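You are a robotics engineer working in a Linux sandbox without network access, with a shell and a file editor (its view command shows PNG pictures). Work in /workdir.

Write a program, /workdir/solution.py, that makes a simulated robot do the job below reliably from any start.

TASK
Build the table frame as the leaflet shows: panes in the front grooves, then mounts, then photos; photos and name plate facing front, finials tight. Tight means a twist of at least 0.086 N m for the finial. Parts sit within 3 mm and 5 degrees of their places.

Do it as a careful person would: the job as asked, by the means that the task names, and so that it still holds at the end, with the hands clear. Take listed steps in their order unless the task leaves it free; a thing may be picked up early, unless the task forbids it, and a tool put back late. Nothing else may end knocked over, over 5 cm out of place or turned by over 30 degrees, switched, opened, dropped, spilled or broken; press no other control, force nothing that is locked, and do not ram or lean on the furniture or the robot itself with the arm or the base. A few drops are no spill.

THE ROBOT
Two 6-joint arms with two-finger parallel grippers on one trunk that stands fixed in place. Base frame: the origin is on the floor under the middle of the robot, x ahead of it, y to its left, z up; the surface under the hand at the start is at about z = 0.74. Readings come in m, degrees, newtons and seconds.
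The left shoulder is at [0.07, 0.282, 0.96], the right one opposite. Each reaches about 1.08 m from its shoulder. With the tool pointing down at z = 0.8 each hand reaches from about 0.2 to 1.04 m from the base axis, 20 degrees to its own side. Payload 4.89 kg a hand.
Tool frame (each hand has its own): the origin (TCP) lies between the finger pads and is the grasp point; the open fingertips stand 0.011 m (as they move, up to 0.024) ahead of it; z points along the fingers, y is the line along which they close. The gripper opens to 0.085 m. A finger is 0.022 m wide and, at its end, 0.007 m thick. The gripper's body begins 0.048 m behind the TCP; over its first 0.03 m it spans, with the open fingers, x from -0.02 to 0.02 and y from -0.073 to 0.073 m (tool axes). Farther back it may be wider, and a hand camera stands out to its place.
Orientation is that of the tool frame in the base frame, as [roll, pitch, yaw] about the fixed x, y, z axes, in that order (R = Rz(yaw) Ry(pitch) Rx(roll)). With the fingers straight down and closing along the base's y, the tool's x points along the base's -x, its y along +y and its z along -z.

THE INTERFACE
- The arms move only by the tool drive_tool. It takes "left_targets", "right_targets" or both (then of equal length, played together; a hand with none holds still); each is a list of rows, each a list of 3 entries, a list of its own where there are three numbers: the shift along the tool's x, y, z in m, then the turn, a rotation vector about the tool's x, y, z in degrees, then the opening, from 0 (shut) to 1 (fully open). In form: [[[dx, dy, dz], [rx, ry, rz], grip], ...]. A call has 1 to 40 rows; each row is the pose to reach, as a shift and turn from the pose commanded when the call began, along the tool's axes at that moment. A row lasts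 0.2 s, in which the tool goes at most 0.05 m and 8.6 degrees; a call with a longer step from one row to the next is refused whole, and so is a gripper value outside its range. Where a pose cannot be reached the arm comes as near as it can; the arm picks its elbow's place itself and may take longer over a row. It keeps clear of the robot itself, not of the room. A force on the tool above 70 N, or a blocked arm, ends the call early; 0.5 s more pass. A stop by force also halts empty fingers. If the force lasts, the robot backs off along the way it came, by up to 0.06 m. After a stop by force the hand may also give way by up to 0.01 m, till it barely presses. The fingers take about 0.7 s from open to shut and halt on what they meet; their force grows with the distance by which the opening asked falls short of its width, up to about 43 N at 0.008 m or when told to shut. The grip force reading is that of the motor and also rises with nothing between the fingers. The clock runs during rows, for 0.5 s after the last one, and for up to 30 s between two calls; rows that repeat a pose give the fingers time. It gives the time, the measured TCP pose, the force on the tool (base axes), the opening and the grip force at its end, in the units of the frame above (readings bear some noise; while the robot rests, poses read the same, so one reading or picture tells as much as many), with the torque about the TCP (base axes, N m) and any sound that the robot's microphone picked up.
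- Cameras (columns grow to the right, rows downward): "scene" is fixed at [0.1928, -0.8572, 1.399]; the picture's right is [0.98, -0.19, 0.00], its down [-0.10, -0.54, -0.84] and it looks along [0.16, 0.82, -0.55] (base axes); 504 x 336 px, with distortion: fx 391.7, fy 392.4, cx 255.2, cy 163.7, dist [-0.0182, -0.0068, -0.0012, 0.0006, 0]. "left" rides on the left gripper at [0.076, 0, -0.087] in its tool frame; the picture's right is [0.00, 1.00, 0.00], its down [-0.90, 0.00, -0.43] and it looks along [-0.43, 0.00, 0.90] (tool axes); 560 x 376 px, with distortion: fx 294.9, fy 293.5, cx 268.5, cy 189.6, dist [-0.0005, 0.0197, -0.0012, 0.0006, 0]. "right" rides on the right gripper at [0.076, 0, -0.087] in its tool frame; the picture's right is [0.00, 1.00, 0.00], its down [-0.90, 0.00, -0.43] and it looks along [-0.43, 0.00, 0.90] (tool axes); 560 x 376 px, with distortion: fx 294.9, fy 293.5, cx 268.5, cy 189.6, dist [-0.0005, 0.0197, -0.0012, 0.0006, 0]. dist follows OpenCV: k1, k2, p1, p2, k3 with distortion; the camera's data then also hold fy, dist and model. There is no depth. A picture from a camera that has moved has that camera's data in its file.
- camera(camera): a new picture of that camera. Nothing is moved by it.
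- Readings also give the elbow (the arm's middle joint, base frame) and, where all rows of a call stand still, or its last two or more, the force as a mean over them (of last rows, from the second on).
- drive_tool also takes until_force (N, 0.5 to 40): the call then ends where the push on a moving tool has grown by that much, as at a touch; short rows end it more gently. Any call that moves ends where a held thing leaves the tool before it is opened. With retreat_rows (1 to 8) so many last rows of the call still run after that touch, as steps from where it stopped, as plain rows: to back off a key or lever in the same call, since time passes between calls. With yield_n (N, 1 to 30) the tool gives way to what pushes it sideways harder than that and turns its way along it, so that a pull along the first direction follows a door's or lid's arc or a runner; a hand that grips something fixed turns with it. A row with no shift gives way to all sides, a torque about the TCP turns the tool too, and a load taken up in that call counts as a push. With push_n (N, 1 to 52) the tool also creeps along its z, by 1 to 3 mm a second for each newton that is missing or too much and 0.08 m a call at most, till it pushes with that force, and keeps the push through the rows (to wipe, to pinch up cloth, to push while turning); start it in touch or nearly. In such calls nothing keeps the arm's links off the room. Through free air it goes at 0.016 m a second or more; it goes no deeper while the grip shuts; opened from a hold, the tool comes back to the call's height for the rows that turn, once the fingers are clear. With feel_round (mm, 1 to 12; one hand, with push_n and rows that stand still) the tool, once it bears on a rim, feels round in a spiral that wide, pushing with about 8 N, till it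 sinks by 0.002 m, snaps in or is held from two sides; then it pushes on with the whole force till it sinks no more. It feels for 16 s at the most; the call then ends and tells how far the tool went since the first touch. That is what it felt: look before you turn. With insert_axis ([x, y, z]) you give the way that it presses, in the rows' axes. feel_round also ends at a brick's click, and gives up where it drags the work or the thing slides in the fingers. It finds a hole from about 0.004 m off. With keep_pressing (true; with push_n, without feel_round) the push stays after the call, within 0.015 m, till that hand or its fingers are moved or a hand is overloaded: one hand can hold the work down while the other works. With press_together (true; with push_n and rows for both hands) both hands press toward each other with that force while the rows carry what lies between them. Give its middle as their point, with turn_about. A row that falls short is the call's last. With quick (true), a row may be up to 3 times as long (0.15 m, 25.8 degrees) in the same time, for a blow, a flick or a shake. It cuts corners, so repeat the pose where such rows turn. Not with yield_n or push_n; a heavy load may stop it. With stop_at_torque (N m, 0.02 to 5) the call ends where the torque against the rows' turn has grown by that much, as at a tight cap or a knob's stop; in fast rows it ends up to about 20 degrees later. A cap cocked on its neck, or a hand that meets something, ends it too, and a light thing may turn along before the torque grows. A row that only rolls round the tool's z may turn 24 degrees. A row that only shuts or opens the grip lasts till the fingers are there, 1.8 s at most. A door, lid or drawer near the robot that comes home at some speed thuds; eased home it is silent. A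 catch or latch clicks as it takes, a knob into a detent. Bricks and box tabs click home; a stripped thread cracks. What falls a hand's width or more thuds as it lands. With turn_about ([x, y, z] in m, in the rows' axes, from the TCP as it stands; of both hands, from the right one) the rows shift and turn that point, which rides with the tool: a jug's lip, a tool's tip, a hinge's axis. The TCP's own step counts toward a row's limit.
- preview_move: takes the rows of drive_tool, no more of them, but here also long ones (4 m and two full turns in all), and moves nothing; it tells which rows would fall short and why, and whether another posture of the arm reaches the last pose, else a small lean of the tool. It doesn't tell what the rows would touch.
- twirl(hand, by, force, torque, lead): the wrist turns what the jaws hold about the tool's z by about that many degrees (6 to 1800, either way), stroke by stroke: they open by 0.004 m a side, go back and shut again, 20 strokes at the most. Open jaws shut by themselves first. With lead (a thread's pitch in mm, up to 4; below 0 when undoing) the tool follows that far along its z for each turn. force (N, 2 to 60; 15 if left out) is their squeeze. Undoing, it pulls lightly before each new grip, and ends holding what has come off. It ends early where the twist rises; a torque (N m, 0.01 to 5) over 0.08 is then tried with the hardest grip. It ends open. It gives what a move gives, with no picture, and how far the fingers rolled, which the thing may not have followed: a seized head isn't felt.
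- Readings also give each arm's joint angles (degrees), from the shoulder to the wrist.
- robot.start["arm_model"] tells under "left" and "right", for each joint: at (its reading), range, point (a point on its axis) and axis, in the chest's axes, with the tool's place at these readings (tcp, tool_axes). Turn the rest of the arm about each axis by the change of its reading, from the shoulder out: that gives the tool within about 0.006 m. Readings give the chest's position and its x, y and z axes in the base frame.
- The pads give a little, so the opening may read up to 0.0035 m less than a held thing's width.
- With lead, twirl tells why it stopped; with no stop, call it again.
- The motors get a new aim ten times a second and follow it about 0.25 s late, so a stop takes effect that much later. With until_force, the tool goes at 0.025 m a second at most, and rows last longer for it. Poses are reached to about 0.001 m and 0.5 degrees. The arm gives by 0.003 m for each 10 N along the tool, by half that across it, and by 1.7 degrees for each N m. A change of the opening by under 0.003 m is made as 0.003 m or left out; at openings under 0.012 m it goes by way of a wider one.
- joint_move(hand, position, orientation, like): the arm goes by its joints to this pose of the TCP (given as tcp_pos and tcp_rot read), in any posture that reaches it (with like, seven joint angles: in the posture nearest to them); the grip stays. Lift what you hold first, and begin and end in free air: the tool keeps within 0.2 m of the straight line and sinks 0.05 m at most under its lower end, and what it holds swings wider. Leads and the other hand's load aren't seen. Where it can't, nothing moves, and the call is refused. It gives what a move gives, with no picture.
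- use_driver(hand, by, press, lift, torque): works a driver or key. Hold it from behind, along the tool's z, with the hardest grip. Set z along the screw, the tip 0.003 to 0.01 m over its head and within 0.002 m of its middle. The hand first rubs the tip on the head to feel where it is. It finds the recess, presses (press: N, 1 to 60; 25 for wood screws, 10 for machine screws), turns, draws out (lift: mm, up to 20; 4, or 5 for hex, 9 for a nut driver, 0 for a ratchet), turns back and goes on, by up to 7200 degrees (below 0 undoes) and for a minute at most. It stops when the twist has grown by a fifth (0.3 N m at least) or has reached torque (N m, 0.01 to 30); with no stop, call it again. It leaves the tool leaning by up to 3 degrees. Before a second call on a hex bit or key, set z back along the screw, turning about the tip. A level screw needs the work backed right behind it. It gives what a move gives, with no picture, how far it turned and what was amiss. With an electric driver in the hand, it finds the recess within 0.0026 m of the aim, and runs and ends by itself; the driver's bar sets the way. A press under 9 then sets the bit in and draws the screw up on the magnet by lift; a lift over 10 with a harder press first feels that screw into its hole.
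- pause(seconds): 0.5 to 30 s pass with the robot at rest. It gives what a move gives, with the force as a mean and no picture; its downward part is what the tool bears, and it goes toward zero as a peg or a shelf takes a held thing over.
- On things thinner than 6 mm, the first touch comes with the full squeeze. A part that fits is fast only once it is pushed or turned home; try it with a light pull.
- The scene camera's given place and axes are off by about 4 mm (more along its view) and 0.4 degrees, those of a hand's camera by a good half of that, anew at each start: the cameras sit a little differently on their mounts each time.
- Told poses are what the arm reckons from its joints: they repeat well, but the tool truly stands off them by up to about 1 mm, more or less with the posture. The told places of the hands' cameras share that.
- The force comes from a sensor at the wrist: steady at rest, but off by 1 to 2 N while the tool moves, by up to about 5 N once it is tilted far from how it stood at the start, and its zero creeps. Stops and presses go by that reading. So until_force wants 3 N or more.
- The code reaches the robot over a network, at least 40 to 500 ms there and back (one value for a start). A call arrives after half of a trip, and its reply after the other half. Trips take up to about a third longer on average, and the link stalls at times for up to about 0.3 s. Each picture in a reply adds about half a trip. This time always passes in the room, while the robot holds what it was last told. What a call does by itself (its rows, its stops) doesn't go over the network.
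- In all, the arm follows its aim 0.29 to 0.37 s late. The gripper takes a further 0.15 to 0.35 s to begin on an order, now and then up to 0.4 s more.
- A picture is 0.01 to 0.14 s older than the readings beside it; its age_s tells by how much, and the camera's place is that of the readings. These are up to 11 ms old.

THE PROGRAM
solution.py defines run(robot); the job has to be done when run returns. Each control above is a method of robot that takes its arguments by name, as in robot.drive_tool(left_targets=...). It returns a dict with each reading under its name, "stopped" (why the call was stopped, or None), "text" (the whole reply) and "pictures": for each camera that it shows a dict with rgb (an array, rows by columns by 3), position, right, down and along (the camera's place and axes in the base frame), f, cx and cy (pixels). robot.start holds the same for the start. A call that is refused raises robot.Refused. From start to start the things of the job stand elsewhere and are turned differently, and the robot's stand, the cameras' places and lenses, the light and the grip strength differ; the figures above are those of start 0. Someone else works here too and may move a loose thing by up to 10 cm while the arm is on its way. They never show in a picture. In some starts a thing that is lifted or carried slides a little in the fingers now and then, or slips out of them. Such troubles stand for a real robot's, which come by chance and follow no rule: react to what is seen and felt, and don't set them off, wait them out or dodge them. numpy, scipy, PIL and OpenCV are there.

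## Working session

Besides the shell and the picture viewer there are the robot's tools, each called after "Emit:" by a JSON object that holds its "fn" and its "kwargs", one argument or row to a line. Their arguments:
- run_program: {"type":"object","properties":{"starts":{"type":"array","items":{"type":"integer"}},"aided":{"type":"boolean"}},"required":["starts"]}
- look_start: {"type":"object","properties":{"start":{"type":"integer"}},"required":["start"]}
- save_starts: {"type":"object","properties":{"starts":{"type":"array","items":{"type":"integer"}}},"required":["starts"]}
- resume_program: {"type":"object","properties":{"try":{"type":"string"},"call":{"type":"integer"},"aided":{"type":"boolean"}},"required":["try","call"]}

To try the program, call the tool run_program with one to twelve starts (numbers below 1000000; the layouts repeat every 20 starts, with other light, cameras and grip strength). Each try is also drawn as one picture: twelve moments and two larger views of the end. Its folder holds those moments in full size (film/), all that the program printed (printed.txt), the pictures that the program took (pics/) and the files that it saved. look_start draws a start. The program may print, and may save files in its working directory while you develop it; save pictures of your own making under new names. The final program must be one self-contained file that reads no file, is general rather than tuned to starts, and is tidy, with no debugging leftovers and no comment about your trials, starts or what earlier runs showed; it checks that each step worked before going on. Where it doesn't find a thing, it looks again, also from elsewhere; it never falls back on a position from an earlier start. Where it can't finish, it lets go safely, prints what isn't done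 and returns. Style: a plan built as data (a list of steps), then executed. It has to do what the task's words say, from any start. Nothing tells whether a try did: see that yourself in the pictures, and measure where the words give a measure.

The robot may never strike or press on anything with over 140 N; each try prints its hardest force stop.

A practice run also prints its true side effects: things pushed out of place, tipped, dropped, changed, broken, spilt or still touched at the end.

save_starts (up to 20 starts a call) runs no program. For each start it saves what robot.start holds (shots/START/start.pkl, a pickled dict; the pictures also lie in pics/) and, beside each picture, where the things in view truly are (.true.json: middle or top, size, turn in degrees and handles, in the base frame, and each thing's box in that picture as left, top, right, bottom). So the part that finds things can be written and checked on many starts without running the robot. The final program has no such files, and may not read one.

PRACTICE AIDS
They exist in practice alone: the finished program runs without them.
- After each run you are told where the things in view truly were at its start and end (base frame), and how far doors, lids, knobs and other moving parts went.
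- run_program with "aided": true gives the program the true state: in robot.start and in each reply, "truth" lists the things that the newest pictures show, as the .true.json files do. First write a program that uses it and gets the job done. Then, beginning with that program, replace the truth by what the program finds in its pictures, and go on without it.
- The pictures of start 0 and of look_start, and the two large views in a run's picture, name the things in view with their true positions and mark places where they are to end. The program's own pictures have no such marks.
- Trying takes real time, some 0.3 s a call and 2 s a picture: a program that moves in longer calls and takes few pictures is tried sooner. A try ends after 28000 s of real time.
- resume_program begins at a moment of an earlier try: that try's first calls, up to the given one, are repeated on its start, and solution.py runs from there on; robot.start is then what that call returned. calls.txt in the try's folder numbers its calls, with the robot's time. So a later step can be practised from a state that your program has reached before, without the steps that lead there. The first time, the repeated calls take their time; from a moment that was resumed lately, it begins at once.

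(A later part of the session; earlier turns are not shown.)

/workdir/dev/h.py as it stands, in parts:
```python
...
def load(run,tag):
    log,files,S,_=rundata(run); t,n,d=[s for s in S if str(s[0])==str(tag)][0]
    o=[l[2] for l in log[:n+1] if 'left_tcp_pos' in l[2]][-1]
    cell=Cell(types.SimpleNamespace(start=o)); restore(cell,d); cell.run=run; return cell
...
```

```bash
cd /workdir; head -4 runs/018_start121/dbg.txt | cut -c1-700; sed -n 172,233p runs/018_start121/dbg.txt | cut -c1-330
```

```text
  found [('end po', 0.82, -145, 250, 0), ('double', 0.74, -45, 250, 0), ('mount', 0.77, 100, 365, 0), ('mount', 0.71, 100, 245, 0), ('pane', 0.68, -75, 365, 0), ('pane', 0.58, 10, 365, 0), ('pane', 0.73, -160, 365, 0), ('end po', 0.77, -145, -250, 0), ('double', 0.74, -45, -250, 0), ('boat p', 0.74, 70, -358, 0), ('sunset', 0.79, -160, -358, 0), ('hill p', 0.74, -45, -372, 0), ('mount', 0.68, 100, -240, 0)]
  found [('finial', 0.79, -171, 102, 89), ('finial', 0.73, -174, -161, 89), ('finial', 0.72, -175, 181, 89), ('finial', 0.67, -163, -81, 0), ('rail', 0.92, -103, 0, 0), ('name p', 0.74, -163, 0, 0)]
STEP double post 2 50
  inspect double post 0.7 [ -45.09 -250.02   -9.69] [-0.16  0.08  0.11 -0.   -0.    0.52]
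     #505 twirl r t=1438 [ 463.5 -103.8  953.8] [177.8, -5.3, 117.4] F [1.4, 0.3, -0.1] w 0.03 fingers rolled: 463.0 | stopped: the twist at the wrist rose to the torque asked for
  twirl [  1.25  -0.72   5.7   -0.38   0.3  152.72] the twist at the wrist rose to the torque asked for
  confirm finial 0.78 [-0.02 -0.01  0.33  0.25  0.15  0.01] 510 1445.9
STEP finial 3 510
  inspect finial 0.8 [-174.07 -161.54  -19.21] [-0.26  0.32  0.11  0.47  0.   -0.  ]
  room 3.0 right [-16.41   0.    -0.   127.28  -0.   127.28] (34, 21) [ 0.  0. -1.]
  take finial 20.4 [-0.36  0.48 -0.38  0.   -0.1   0.02] [ 0.6 -0.1 -0.2] 33.8
  stand -89.90004831342212 0 [  0.39   0.    16.79 127.39  -0.   127.17] [-115.   -120.39    2.49]
     #521 drive r t=1474 [ 347.5 -170.6  854. ] [-180.0, 0.2, 89.6] F [1.1, 0.3, 0.2] w 0.0 stopped in row 3 (right hand): the held thing left the tool
finial 4: the finial slipped out of the fingers
  VIEWS 'finial' [528, 530, 532, 534, 536, 539, 541, 543, 545, 547, 549]
  guess 0.1 [-0.17  0.07 14.46  0.38  0.17 -0.02]
  finials [(0.71, 0, -51, 156, 0)]
  found [('finial', 0.59, -115, -121, 0), ('name p', 0.77, -163, 0, 0)]
  inspect finial 0.44 [-115.12 -121.3   -14.33] [-0.25  0.1   0.52 -0.    0.   -0.  ]
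finial 4: the finial is no longer where it was
  found [('finial', 0.57, -115, -121, 0), ('name p', 0.75, -163, 0, 0)]
  inspect finial 0.42 [-115.01 -121.16  -14.31] [-0.14 -0.11  0.5  -0.   -0.   -0.  ]
finial 4: the finial is no longer where it was
  found [('finial', 0.57, -115, -121, 0), ('name p', 0.79, -163, 0, 0)]
  inspect finial 0.46 [-115.13 -121.17  -14.31] [-0.07  0.22  0.36 -0.   -0.   -0.  ]
  room 3.0 right [   0.      0.     15.21  127.28 -127.28   -0.  ] (34, 21) [ 0.  0. -1.]
  take finial 20.4 [-0.71 -0.74  0.03  0.   -0.2   0.4 ] [0.7 0.1 0.4] 34.2
  watch 0.38 [-0.03  0.21 -1.58 -0.12  0.    0.  ] 20.4 617
finial 4: the finial cannot be made out in the hand
  watch 0.41 [-0.09  0.34 -1.93 -0.01  0.    0.  ] 20.4 625
finial 4: the finial cannot be made out in the hand
  watch 0.38 [-0.04  0.48 -2.61 -0.   -0.   -0.  ] 20.4 634
finial 4: the finial cannot be made out in the hand
  VIEWS 'finial' [646, 648, 650, 652, 654, 657, 659, 661, 663, 665, 667]
  guess 0.73 [ 0.34  1.92 -1.15  0.29  0.31  0.01]
  sought finial [-114.79 -119.25  -15.46] [0.29 0.31 0.01] False
  inspect finial 0.43 [-114.82 -119.28  -14.37] [-0.04 -0.02  1.09 -0.29 -0.31 -0.01]
finial 4: the finial is no longer where it was
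  found [('finial', 0.51, -115, -119, 0), ('name p', 0.77, -163, 0, 0)]
  inspect finial 0.4 [-114.83 -119.23  -14.24] [-0.1   0.1   0.39  0.    0.   -0.  ]
finial 4: the finial is no longer where it was
  found [('finial', 0.56, -115, -120, 0), ('name p', 0.76, -163, 0, 0)]
  inspect finial 0.38 [-114.78 -118.98  -14.3 ] [-0.1   0.62  0.49 -0.    0.   -0.  ]
finial 4: the finial is no longer where it was
  found [('finial', 0.53, -115, -120, 0), ('name p', 0.75, -163, 0, 0)]
  inspect finial 0.44 [-114.85 -119.58  -14.25] [-0.11 -0.02  0.37 -0.   -0.   -0.  ]
finial 4: the finial is no longer where it was
  found [('finial', 0.59, -115, -119, 0), ('name p', 0.77, -163, 0, 0)]
  inspect finial 0.43 [-114.97 -119.37  -14.25] [-0.13  0.1   0.23 -0.   -0.   -0.  ]
finial 4: the finial is no longer where it was
  found [('finial', 0.54, -115, -119, 0), ('name p', 0.78, -163, 0, 0)]
  inspect finial 0.42 [-114.9  -119.54  -14.32] [-0.22 -0.07  0.3  -0.   -0.   -0.  ]
finial 4: the finial is no longer where it was
Stopping: the finial could not be fitted in 12 attempts
Traceback (most recent call last):
  File "solution.py", line 1952, in run
    build(cell)
    ~~~~~^^^^^^
  File "solution.py", line 1864, in build
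    part, seat = perform(cell, step)
                 ~~~~~~~^^^^^^^^^^^^
  File "solution.py", line 1857, in perform
    raise Missing(f"the {step.kind} could not be fitted in {ATTEMPTS} attempts")
<run_path>.Missing: the finial could not be fitted in 12 attempts

UNDONE ['finial 4', 'name plate 1']
```

```bash
cd /workdir; head -3 runs/018_start124/dbg.txt | cut -c1-700; sed -n 110,122p runs/018_start124/dbg.txt | cut -c1-330; sed -n 150,249p runs/018_start124/dbg.txt | cut -c1-260
```

```text
  found [('end po', 0.88, -145, 250, 0), ('double', 0.82, -45, 250, 0), ('mount', 0.84, 100, 365, 0), ('mount', 0.79, 100, 245, 0), ('pane', 0.81, -75, 365, 0), ('pane', 0.82, -160, 365, 0), ('pane', 0.74, 10, 365, 0), ('end po', 0.76, -145, -250, 0), ('double', 0.71, -45, -250, 0), ('boat p', 0.72, 70, -358, 0), ('sunset', 0.74, -160, -358, 0), ('hill p', 0.73, -45, -372, 0), ('mount', 0.65, 100, -240, 0)]
  found [('finial', 0.88, -172, 94, 89), ('finial', 0.85, -155, 204, 89), ('finial', 0.71, -163, -80, 0), ('finial', 0.63, -163, -139, 0), ('rail', 0.92, -77, 37, 0), ('name p', 0.74, -163, 0, 0)]
STEP double post 2 50
  confirm pane 0.8 [ 0.24  0.91  0.04 -0.42 -0.07 -0.76] 353 722.5
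STEP pane 2 353
  inspect pane 0.78 [-160.06  365.3   -29.44] [-0.14  0.14  0.3  -0.   -0.    0.03]
  room 3.0 left [  0.     0.   135.01 127.28 127.28   0.  ] (20, 2.6) [ 0. -0. -1.]
  take pane 2.4 [ 0.11 -0.12  0.02 -0.1   0.   -0.05] [0.  0.  0.7] 35.9
     #362 drive l t=742 [301.5 315.2 927. ] [179.9, 0.0, 90.1] F [0.2, -0.3, 0.3] w 0.0 stopped in row 6 (left hand): the held thing left the tool
pane 3: the pane slipped out of the fingers
  VIEWS 'pane' [369, 371, 373, 375, 377, 379]
  guess 0.84 [-0.13 -0.32 -0.57  0.2   0.09 -0.12]
  sought pane [-160.19  364.97  -30.01] [ 0.2   0.08 -0.06] False
  inspect pane 0.78 [-160.41  364.79  -29.83] [-0.22 -0.18  0.18 -0.   -0.01  0.13]
  room 3.0 left [  0.     0.   135.01 127.28 127.28   0.  ] (20, 2.6) [-0.  0. -1.]
  take pane 2.4 [ 0.28  0.04 -0.47 -0.18 -0.3   0.37] [-0.4  0.   1.1] 35.9
  twirl [-0.11 -0.51  2.9  -0.3   0.   -0.6 ] None
     #463 twirl l t=1109 [461.5   0.9 955.1] [-179.8, -0.2, 168.3] F [0.1, 0.1, -0.4] w 0.0308 fingers rolled: 317.0 | stopped: the twist at the wrist rose to the torque asked for
  twirl [  0.19  -0.21   3.1    0.54   0.08 -78.3 ] the twist at the wrist rose to the torque asked for
  confirm finial 0.8 [-0.2  -0.05  0.42 -0.22 -0.18  0.08] 468 1117.6
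STEP finial 0 468
  inspect finial 0.9 [-155.23  204.71  -19.1 ] [-0.13  0.55 -0.08 -0.68  0.   -0.  ]
  room 3.0 left [ -20.24   -2.44    9.12 -140.8    11.81  -89.7 ] (34, 21) [-0.42 -0.05 -0.91]
finial 1: the fingers met something on the way to the finial
  VIEWS 'finial' [481, 483, 485, 487, 489, 491]
  guess 0.84 [ 0.51 -0.52  0.04 -0.15 -0.15  0.37]
  sought finial [-155.    204.25  -19.61] [-17.07  88.7   17.68] False
  inspect finial 0.88 [-155.34  204.64  -19.11] [-0.5   0.49 -0.16 -0.44  0.15 -0.36]
  room 3.0 left [ -19.36   -1.34    5.01 -132.95   13.43 -102.01] (34, 21) [-0.26 -0.03 -0.97]
finial 1: the fingers met something on the way to the finial
  VIEWS 'finial' [503, 505, 507, 509, 511, 513]
  guess 0.89 [ 0.91 -0.47  0.1   0.48 -0.09  0.35]
  sought finial [-155.06  204.24  -20.02] [-17.06  88.77  17.63] False
  inspect finial 0.87 [-155.32  204.56  -19.03] [-0.99  0.4  -0.12 -0.19  0.08 -0.35]
  room 3.0 left [ -20.24   -2.44    9.12 -140.8    11.81  -89.7 ] (34, 21) [-0.42 -0.05 -0.91]
finial 1: the fingers met something on the way to the finial
  VIEWS 'finial' [525, 527, 529, 531, 533, 535]
  guess 0.88 [ 0.67 -0.41  0.1   0.1  -0.58  0.58]
  sought finial [-155.08  204.21  -19.7 ] [-16.87  88.31  17.93] False
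  inspect finial 0.87 [-155.22  204.52  -19.25] [-0.45  0.34 -0.01  0.17  0.58 -0.58]
  room 3.0 left [ -20.24   -2.44    9.12 -140.8    11.81  -89.7 ] (34, 21) [-0.42 -0.05 -0.91]
finial 1: the fingers met something on the way to the finial
  VIEWS 'finial' [547, 549, 551, 553, 555, 557]
  guess 0.91 [ 0.7  -0.42 -0.01  0.2  -0.29  0.37]
  sought finial [-155.07  204.12  -19.95] [-16.79  88.6   17.45] False
  inspect finial 0.87 [-155.37  204.63  -19.06] [-0.88  0.58 -0.09 -0.52  0.29 -0.37]
  room 3.0 left [ -20.24   -2.44    9.12 -140.8    11.81  -89.7 ] (34, 21) [-0.42 -0.05 -0.91]
  take finial 20.0 [-0.94  1.26 -2.52 -0.55 -0.2   0.32] [ 0.  -1.8  5.9] 42.0
  stand -64.71474414509726 -64.71474414509726 [   1.45    0.     24.65 -152.05   -0.    -96.34] [-115.     82.91   -5.08]
     #567 drive l t=1321 [346.8  33.  887.1] [180.0, -64.7, -90.1] F [-1.4, 0.6, 1.7] w 0.0 heard: thud | stopped in row 6 (left hand): the held thing left the tool
finial 1: the finial slipped out of the fingers
  VIEWS 'finial' [574, 576, 578, 580, 582, 584, 587, 589, 591, 593, 595, 597]
  guess 0.09 [ 0.1  -0.34  0.35 -0.59 -0.17 -0.05]
  finials [(0.75, -163, -140, -14, 0), (0.74, -163, -80, -15, 0), (0.71, 0, 50, 156, 0), (0.58, -52, -12, -19, 89)]
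  sought finial [-51.65 -11.75 -19.26] [-38.89  83.77  38.89] True
  room 3.0 right [-23.28   4.73 -13.52  35.55  50.72  42.56] (38, 21) [ 0.45  0.27 -0.85]
     #600 drive r t=1406 [397.2 -68.3 785.7] [159.8, 24.8, 169.6] F [-2.6, 1.8, -0.8] w 0.0 stopped in row 2 (right hand): the held thing left the tool
  take finial 0.0 [ 0.83  0.6   0.   -0.12  0.13  0.24] [-2.6  1.8 -0.8] 31.3
finial 1: the fingers did not get hold of the finial
  VIEWS 'finial' [608, 610, 612, 614, 616, 619, 621, 623, 625, 627, 629]
  guess 0.1 [-0.35 -0.33  0.06  0.55  0.26 -0.04]
  finials [(0.72, -163, -140, -14, 0), (0.72, 0, 50, 156, 0), (0.68, -163, -80, -15, 0), (0.5, -51, 8, -19, 90)]
  sought finial [-51.42   7.68 -19.34] [-78.47  62.85  78.47] True
  room 2.0 left [-23.28  10.85   9.35  96.41  61.42  43.01] (38, 21) [ 0.46 -0.25 -0.85]
  take finial 0.0 [-1.12 -0.76 -5.41 -0.18 -0.15 -0.12] [-5.1  5.5 12.8] 32.2
finial 1: the fingers did not get hold of the finial
  VIEWS 'finial' [640, 642, 644, 646, 648, 651, 653, 655, 657, 659, 661]
  guess 0.1 [ 0.82  0.34 -0.   -0.32 -0.25  0.03]
  finials [(0.74, -163, -140, -15, 0), (0.72, 0, 50, 156, 0), (0.69, -163, -80, -15, 0), (0.53, -50, 6, -20, 89)]
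  sought finial [-50.23   6.28 -19.58] [-74.89  65.48  74.89] True
  room 2.0 left [-23.28  12.9   -6.22  75.01  32.66  62.74] (38, 21) [ 0.44  0.29 -0.85]
  take finial 0.0 [-0.16 -0.73 -1.08  0.07 -0.15  0.11] [0.2 0.4 3.3] 31.4
finial 1: the fingers did not get hold of the finial
  VIEWS 'finial' [673, 675, 677, 679, 681, 684, 686, 688, 690, 692, 694]
  guess 0.16 [ 0.33  0.09 17.61 -0.29  0.17  0.11]
  finials [(0.7, 0, 50, 156, 0), (0.7, -163, -80, -14, 0), (0.69, -163, -140, -14, 0), (0.49, -50, 24, -20, 89)]
  sought finial [-50.21  24.19 -19.76] [-76.68  64.18  76.68] True
  room 1.6 left [-23.28  10.85   9.35  96.41  61.42  43.01] (38, 21) [ 0.45 -0.27 -0.85]
  take finial 0.0 [ 0.74  0.7  -6.18  0.22 -0.18  0.1 ] [-6.6  4.5 15.2] 31.8
finial 1: the fingers did not get hold of the finial
  VIEWS 'finial' [705, 707, 709, 711, 713, 715, 718, 720, 722, 724, 726, 728]
  guess 0.1 [ 0.4   0.07 -0.03  0.52  0.14 -0.05]
  finials [(0.73, -163, -140, -14, 0), (0.73, 0, 50, 156, 0), (0.7, -163, -80, -15, 0), (0.51, -50, 24, -20, 89)]
  sought finial [-50.47  23.56 -19.68] [-74.91  65.47  74.91] True
  room 1.9 left [-23.28  12.9   -6.22  75.01  32.66  62.74] (38, 21) [ 0.44  0.29 -0.85]
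     #732 drive l t=1769 [399.7 -34.6 786.9] [160.0, 24.8, 172.8] F [0.5, 1.4, 2.3] w 0.0 stopped in row 1 (left hand): the held thing left the tool
  take finial 0.0 [-0.85  0.17 -1.23 -0.04  0.22 -0.02] [0.5 1.4 2.3] 31.7
finial 1: the fingers did not get hold of the finial
  VIEWS 'finial' [739, 741, 743, 745, 747, 749, 752, 754, 756, 758, 760, 762]
  guess 0.1 [-0.31 -0.17  0.22  0.28  0.39  0.06]
  finials [(0.71, -163, -140, -14, 0), (0.7, 0, 50, 156, 0), (0.7, -163, -80, -15, 0), (0.53, -50, 39, -20, 89)]
  sought finial [-50.48  38.85 -19.58] [-74.89  65.48  74.89] True
  room 2.2 left [-23.28  10.85   9.35  96.41  61.42  43.01] (38, 21) [ 0.44 -0.29 -0.85]
  take finial 0.0 [-0.58 -0.33 -5.76  0.   -0.26 -0.13] [-8.7  5.8 17.5] 31.9
finial 1: the fingers did not get hold of the finial
  VIEWS 'finial' [773, 775, 777, 779, 781, 783, 786, 788, 790, 792, 794, 796]
  guess 0.15 [-0.5  -0.13 18.94  0.49  0.07 -0.03]
  finials [(0.73, 0, 50, 156, 0), (0.72, -163, -80, -15, 0), (0.72, -163, -140, -14, 0), (0.49, -50, 38, -20, 89)]
  sought finial [-50.18  37.78 -19.78] [-74.58  65.71  74.58] True
  room 1.8 left [-23.28  12.9   -6.22  75.01  32.66  62.74] (38, 21) [ 0.44  0.29 -0.85]
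     #800 drive l t=1954 [400.4 -18.3 784.5] [159.8, 25.1, 172.4] F [0.2, 1.7, 1.5] w 0.0 stopped in row 2 (left hand): the held thing left the tool
  take finial 0.0 [-0.07  1.34  1.51 -0.27 -0.04 -0.18] [0.2 1.7 1.5] 33.1
finial 1: the fingers did not get hold of the finial
Stopping: the finial could not be fitted in 12 attempts
Traceback (most recent call last):
  File "solution.py", line 1952, in run
    build(cell)
    ~~~~~^^^^^^
  File "solution.py", line 1864, in build
    part, seat = perform(cell, step)
                 ~~~~~~~^^^^^^^^^^^^
  File "solution.py", line 1857, in perform
    raise Missing(f"the {step.kind} could not be fitted in {ATTEMPTS} attempts")
<run_path>.Missing: the finial could not be fitted in 12 attempts

UNDONE ['finial 1', 'finial 3', 'finial 4', 'name plate 1']
```

```bash
cd /workdir; sed -n 74,108p runs/018_start127/dbg.txt | cut -c1-260; cat dev/slips.py; cat dev/h.py
```

```text
  confirm mount 0.78 [ 0.29 -0.16  0.14  0.03 -0.17  0.06] 254 514.2
STEP mount 1 254
  inspect mount 0.78 [  99.68 -240.9   -29.89] [-0.69 -0.61  0.55 -0.   -0.   -0.51]
  room 3.0 right [   0.      0.    135.01  127.28 -127.28   -0.  ] (20, 2.6) [ 0.  0. -1.]
  take mount 2.4 [ 0.2   0.07 -0.44  0.19  0.4  -0.22] [1.5 0.1 0. ] 22.8
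     #264 drive r t=536 [ 500.8 -145.2 1097.6] [-179.8, -0.5, -90.3] F [1.6, -0.8, 0.3] w 0.0 heard: thud | stopped in row 10 (right hand): the held thing left the tool
mount 2: the mount slipped out of the fingers
  VIEWS 'mount' [271, 273, 275, 277, 279, 282, 284, 286, 288, 290, 292]
  guess 0.23 [ 0.25 -0.11  0.01 -0.15 -0.16  0.11]
  locate mount 80 [1.49 1.49 1.48 1.28 0.97 0.91] [ 475.16 -391.11  752.19  -71.4   -66.88  -72.05]
  sought mount [  12.96 -341.83  -28.95] [-66.05  70.51  67.19] True
Stopping: the mount lies where the fingers cannot get at it
Traceback (most recent call last):
  File "solution.py", line 1952, in run
    build(cell)
    ~~~~~^^^^^^
  File "solution.py", line 1864, in build
    part, seat = perform(cell, step)
                 ~~~~~~~^^^^^^^^^^^^
  File "solution.py", line 1853, in perform
    return step.action(cell, step.kind, seat), seat
           ~~~~~~~~~~~^^^^^^^^^^^^^^^^^^^^^^^
  File "solution.py", line 1740, in slide_sheet
    arm = fetch(cell, kind, seat)
  File "solution.py", line 1425, in fetch
    return regrip(cell, pick_up(cell, [arm, arm.other], part, all_grips(kind, lying=True)), facing)
                        ~~~~~~~^^^^^^^^^^^^^^^^^^^^^^^^^^^^^^^^^^^^^^^^^^^^^^^^^^^^^^^^^^^
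  File "solution.py", line 1391, in pick_up
    arm, grip = roomy_grip(cell, arms, part, grips)
                ~~~~~~~~~~^^^^^^^^^^^^^^^^^^^^^^^^^
  File "solution.py", line 1364, in roomy_grip
    raise Missing(f"the {part.name} lies where the fingers cannot get at it")
<run_path>.Missing: the mount lies where the fingers cannot get at it

UNDONE ['mount 2', 'mount 3', 'pane 1', 'pane 2', 'pane 3', 'rail 1', 'finial 2', 'finial 1', 'finial 3', 'finial 4', 'name plate 1']
import pickle,glob,sys,numpy as np
np.set_printoptions(precision=1,suppress=True,linewidth=200)
for f in sorted(glob.glob('/workdir/runs/%s*/log.pkl'%(sys.argv[1] if len(sys.argv)>1 else ''))):
    log=pickle.load(open(f,'rb'))
    if f<'/workdir/runs/007': continue
    for i,(name,kw,o) in enumerate(log):
        if 'left the tool' in (o.get('stopped') or '') or 'left the tool' in o.get('text',''):
            h='left' if '(left hand)' in o['text'] else 'right'
            # find the grip
            j=i
            while j>0:
                n,k,oo=log[j]
                if n=='drive_tool' and h+'_targets' in k and k[h+'_targets'][0][2]>0: break
                j-=1
            g=[l for l in log[j+1:i+1] if l[0]=='drive_tool' and h+'_targets' in l[1]]
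            if not g: continue
            p0=np.array(g[0][2][h+'_tcp_pos']); p1=np.array(o[h+'_tcp_pos'])
            print(f.split('/')[-2],i,h,'w',g[0][2][h+'_gripper_width'],'from',p0*1000,'moved',(p1-p0)*1000,'dt',round(o['clock']-g[0][2]['clock'],1),'calls',len(g),o['stopped'][:20], 'thud' in o['text'])
exec(open('/workdir/dev/replay.py').read())
import types
REC=types.SimpleNamespace(n=0)
_src=open('/workdir/dev/rec.py').read()
exec(_src[_src.index('def _U('):_src.index('def snapshot')]); exec(_src[_src.index('def restore'):_src.index('_seek=')])
@functools.lru_cache(2)
def rundata(run):
    f=glob.glob('/workdir/runs/%s'%run)[0]
    log=pickle.load(open(f+'/log.pkl','rb'))
    files=[x for x in sorted(glob.glob(f+'/pics/*.png'),key=lambda x:int(os.path.basename(x).split('_')[0])) if not os.path.basename(x).startswith('000')]
    cams=[i for i,l in enumerate(log) if l[0]=='camera']
    return log,dict(zip(cams,files[len(files)-len(cams):])),pickle.load(open(f+'/states.pkl','rb')),open(f+'/dbg.txt').read()
def load(run,tag):
    log,files,S,_=rundata(run); t,n,d=[s for s in S if str(s[0])==str(tag)][0]
    o=[l[2] for l in log[:n+1] if 'left_tcp_pos' in l[2]][-1]
    cell=Cell(types.SimpleNamespace(start=o)); restore(cell,d); cell.run=run; return cell
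def pic(cell,call):
    log,files,_,_=rundata(cell.run); keep=cell.readings
    cell.readings=[l[2] for l in log[:call+1] if 'left_tcp_pos' in l[2]][-1]
    h=log[call][1]['camera']; data=dict(log[call][2]['pictures'][h]); data['rgb']=cv2.imread(files[call])[:,:,::-1]
    cell.robot.camera=lambda camera: {'pictures':{h:data}}
    p=cell.arms[1 if h=='left' else -1].look(); p.call=call; p.truth=log[call][2].get('truth'); cell.readings=keep; return p
def first(cell):
    log,files,S,_=rundata(cell.run); return [pic(cell,c) for c in sorted(files) if c<=S[0][1]][1:]
```

```bash
cd /workdir; python3 dev/slips.py; cat > dev/m.py <<'P'
import sys,glob,os,pickle,cv2,numpy as np
run=sys.argv[1]; out=sys.argv[2]; calls=sys.argv[3:]
f='/workdir/runs/'+run
log=pickle.load(open(f+'/log.pkl','rb'))
files=[x for x in sorted(glob.glob(f+'/pics/*.png'),key=lambda x:int(os.path.basename(x).split('_')[0])) if not os.path.basename(x).startswith('000')]
cams=[i for i,l in enumerate(log) if l[0]=='camera']; F=dict(zip(cams,files[len(files)-len(cams):]))
ims=[]
for c in calls:
    crop=None
    if ':' in c: c,*crop=c.split(':'); crop=list(map(int,crop))
    c=min(F,key=lambda k:abs(k-int(c))); im=cv2.imread(F[c])
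    if crop: x,y,r=crop; im=im[max(y-r*2//3,0):y+r*2//3,max(x-r,0):x+r]
    im=cv2.resize(im,(560,376),interpolation=cv2.INTER_CUBIC); cv2.putText(im,str(c),(5,20),0,0.7,(0,255,255),2); ims.append(im)
n=3 if len(ims)>4 else 2
while len(ims)%n: ims.append(ims[0]*0)
cv2.imwrite(out,np.vstack([np.hstack(ims[i:i+n]) for i in range(0,len(ims),n)]))
P
python3 dev/m.py 018_start121 /tmp/a.png 534 545 547 616 617 609; python3 dev/m.py 018_start124 /tmp/b.png 471 473 574 578 589 593;  python3 dev/m.py 018_start127 /tmp/c.png 282 284 286 288 290 292
```

```text
011_start0 356 left w 0.0022 from [302.1 315.5 887.9] moved [ 151.5 -467.5  188.5] dt 6.7 calls 3 stopped in row 20 (l True
011_start4 406 left w 0.0203 from [294.3  43.4 782.2] moved [ 0.3  0.  70. ] dt 1.8 calls 2 stopped in row 6 (le False
011_start5 149 right w 0.0029 from [ 416.6 -421.7  880.2] moved [ 0.3 -0.3 29.8] dt 1.5 calls 2 stopped in row 5 (ri False
011_start9 260 right w 0.0023 from [ 562.1 -290.7  886.6] moved [  0.    0.8 172.9] dt 3.0 calls 3 stopped in row 5 (ri False
012_start2 99 left w 0.0224 from [417.2 149.3 892. ] moved [-0.4 -0.1 40.4] dt 1.9 calls 2 stopped in row 5 (le False
013_start10 382 left w 0.0024 from [561.3 195.2 886.7] moved [ 0.1  0.2 39.7] dt 1.9 calls 2 stopped in row 5 (le False
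014_start17 257 right w 0.0032 from [ 416.4 -421.1  880.4] moved [-0.2 -0.1 39.2] dt 1.5 calls 2 stopped in row 5 (ri False
014_start17 603 right w 0.0099 from [447.6 -70.1 916.4] moved [-58.3 325.9 223.3] dt 52.0 calls 7 stopped in row 3 (ri True
014_start18 96 right w 0.0222 from [ 444.1 -188.5  936.6] moved [ 0.4 -0.2 35.9] dt 2.7 calls 2 stopped in row 8 (ri False
014_start18 202 left w 0.0199 from [ 268.4 -279.2  784.9] moved [-0.2  0.2 44.4] dt 3.1 calls 2 stopped in row 10 (l False
014_start18 255 left w 0.0226 from [354.9 460.2 767.8] moved [ 0.5  0.2 65.7] dt 3.9 calls 2 stopped in row 15 (l False
014_start18 518 left w 0.0023 from [562.2 194.8 887.4] moved [-0.4 -0.1 40.1] dt 1.8 calls 2 stopped in row 5 (le False
014_start19 662 right w 0.006 from [447.8 -73.3 921.7] moved [ -0.9   0.2 193.9] dt 5.9 calls 3 stopped in row 4 (ri False
014_start2 98 right w 0.0228 from [ 439.2 -239.7  936.9] moved [ 23.4 140.  214.2] dt 13.3 calls 3 stopped in row 29 (r True
014_start2 258 left w 0.0228 from [317.3 149.5 892.3] moved [-0.4  0.3 39.8] dt 1.8 calls 2 stopped in row 5 (le False
015_start104 426 left w 0.0264 from [380.7 -12.4 779.5] moved [ -0.3  -0.2 236.7] dt 7.8 calls 3 stopped in row 5 (le True
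015_start104 583 left w 0.0217 from [328.3  59.8 782.3] moved [-0.4  0.1 36.4] dt 1.6 calls 2 stopped in row 5 (le False
018_start121 521 right w 0.0204 from [ 288.2 -211.   779.4] moved [59.3 40.4 74.6] dt 9.7 calls 4 stopped in row 3 (ri False
018_start122 429 left w 0.0024 from [562.  264.7 887. ] moved [-0.2  0.1 40.5] dt 1.4 calls 2 stopped in row 5 (le False
018_start122 552 right w 0.026 from [358.8 -99.7 778.5] moved [-0.6 -0.2 59.5] dt 2.2 calls 2 stopped in row 8 (ri False
018_start124 362 left w 0.0024 from [301.6 315.4 887.4] moved [-0.1 -0.2 39.6] dt 1.9 calls 2 stopped in row 6 (le False
018_start124 567 left w 0.02 from [316.2 154.6 785.7] moved [  30.6 -121.6  101.4] dt 12.6 calls 4 stopped in row 6 (le True
018_start124 600 right w 0.0 from [397.2 -68.3 785.7] moved [0. 0. 0.] dt 0.0 calls 1 stopped in row 2 (ri False
018_start124 732 left w 0.0 from [399.7 -34.6 786.9] moved [0. 0. 0.] dt 0.0 calls 1 stopped in row 1 (le False
018_start124 800 left w 0.0 from [400.4 -18.3 784.5] moved [0. 0. 0.] dt 0.0 calls 1 stopped in row 2 (le False
018_start127 264 right w 0.0024 from [ 561.7 -290.3  886.7] moved [-60.9 145.1 210.9] dt 4.5 calls 3 stopped in row 10 (r True
```

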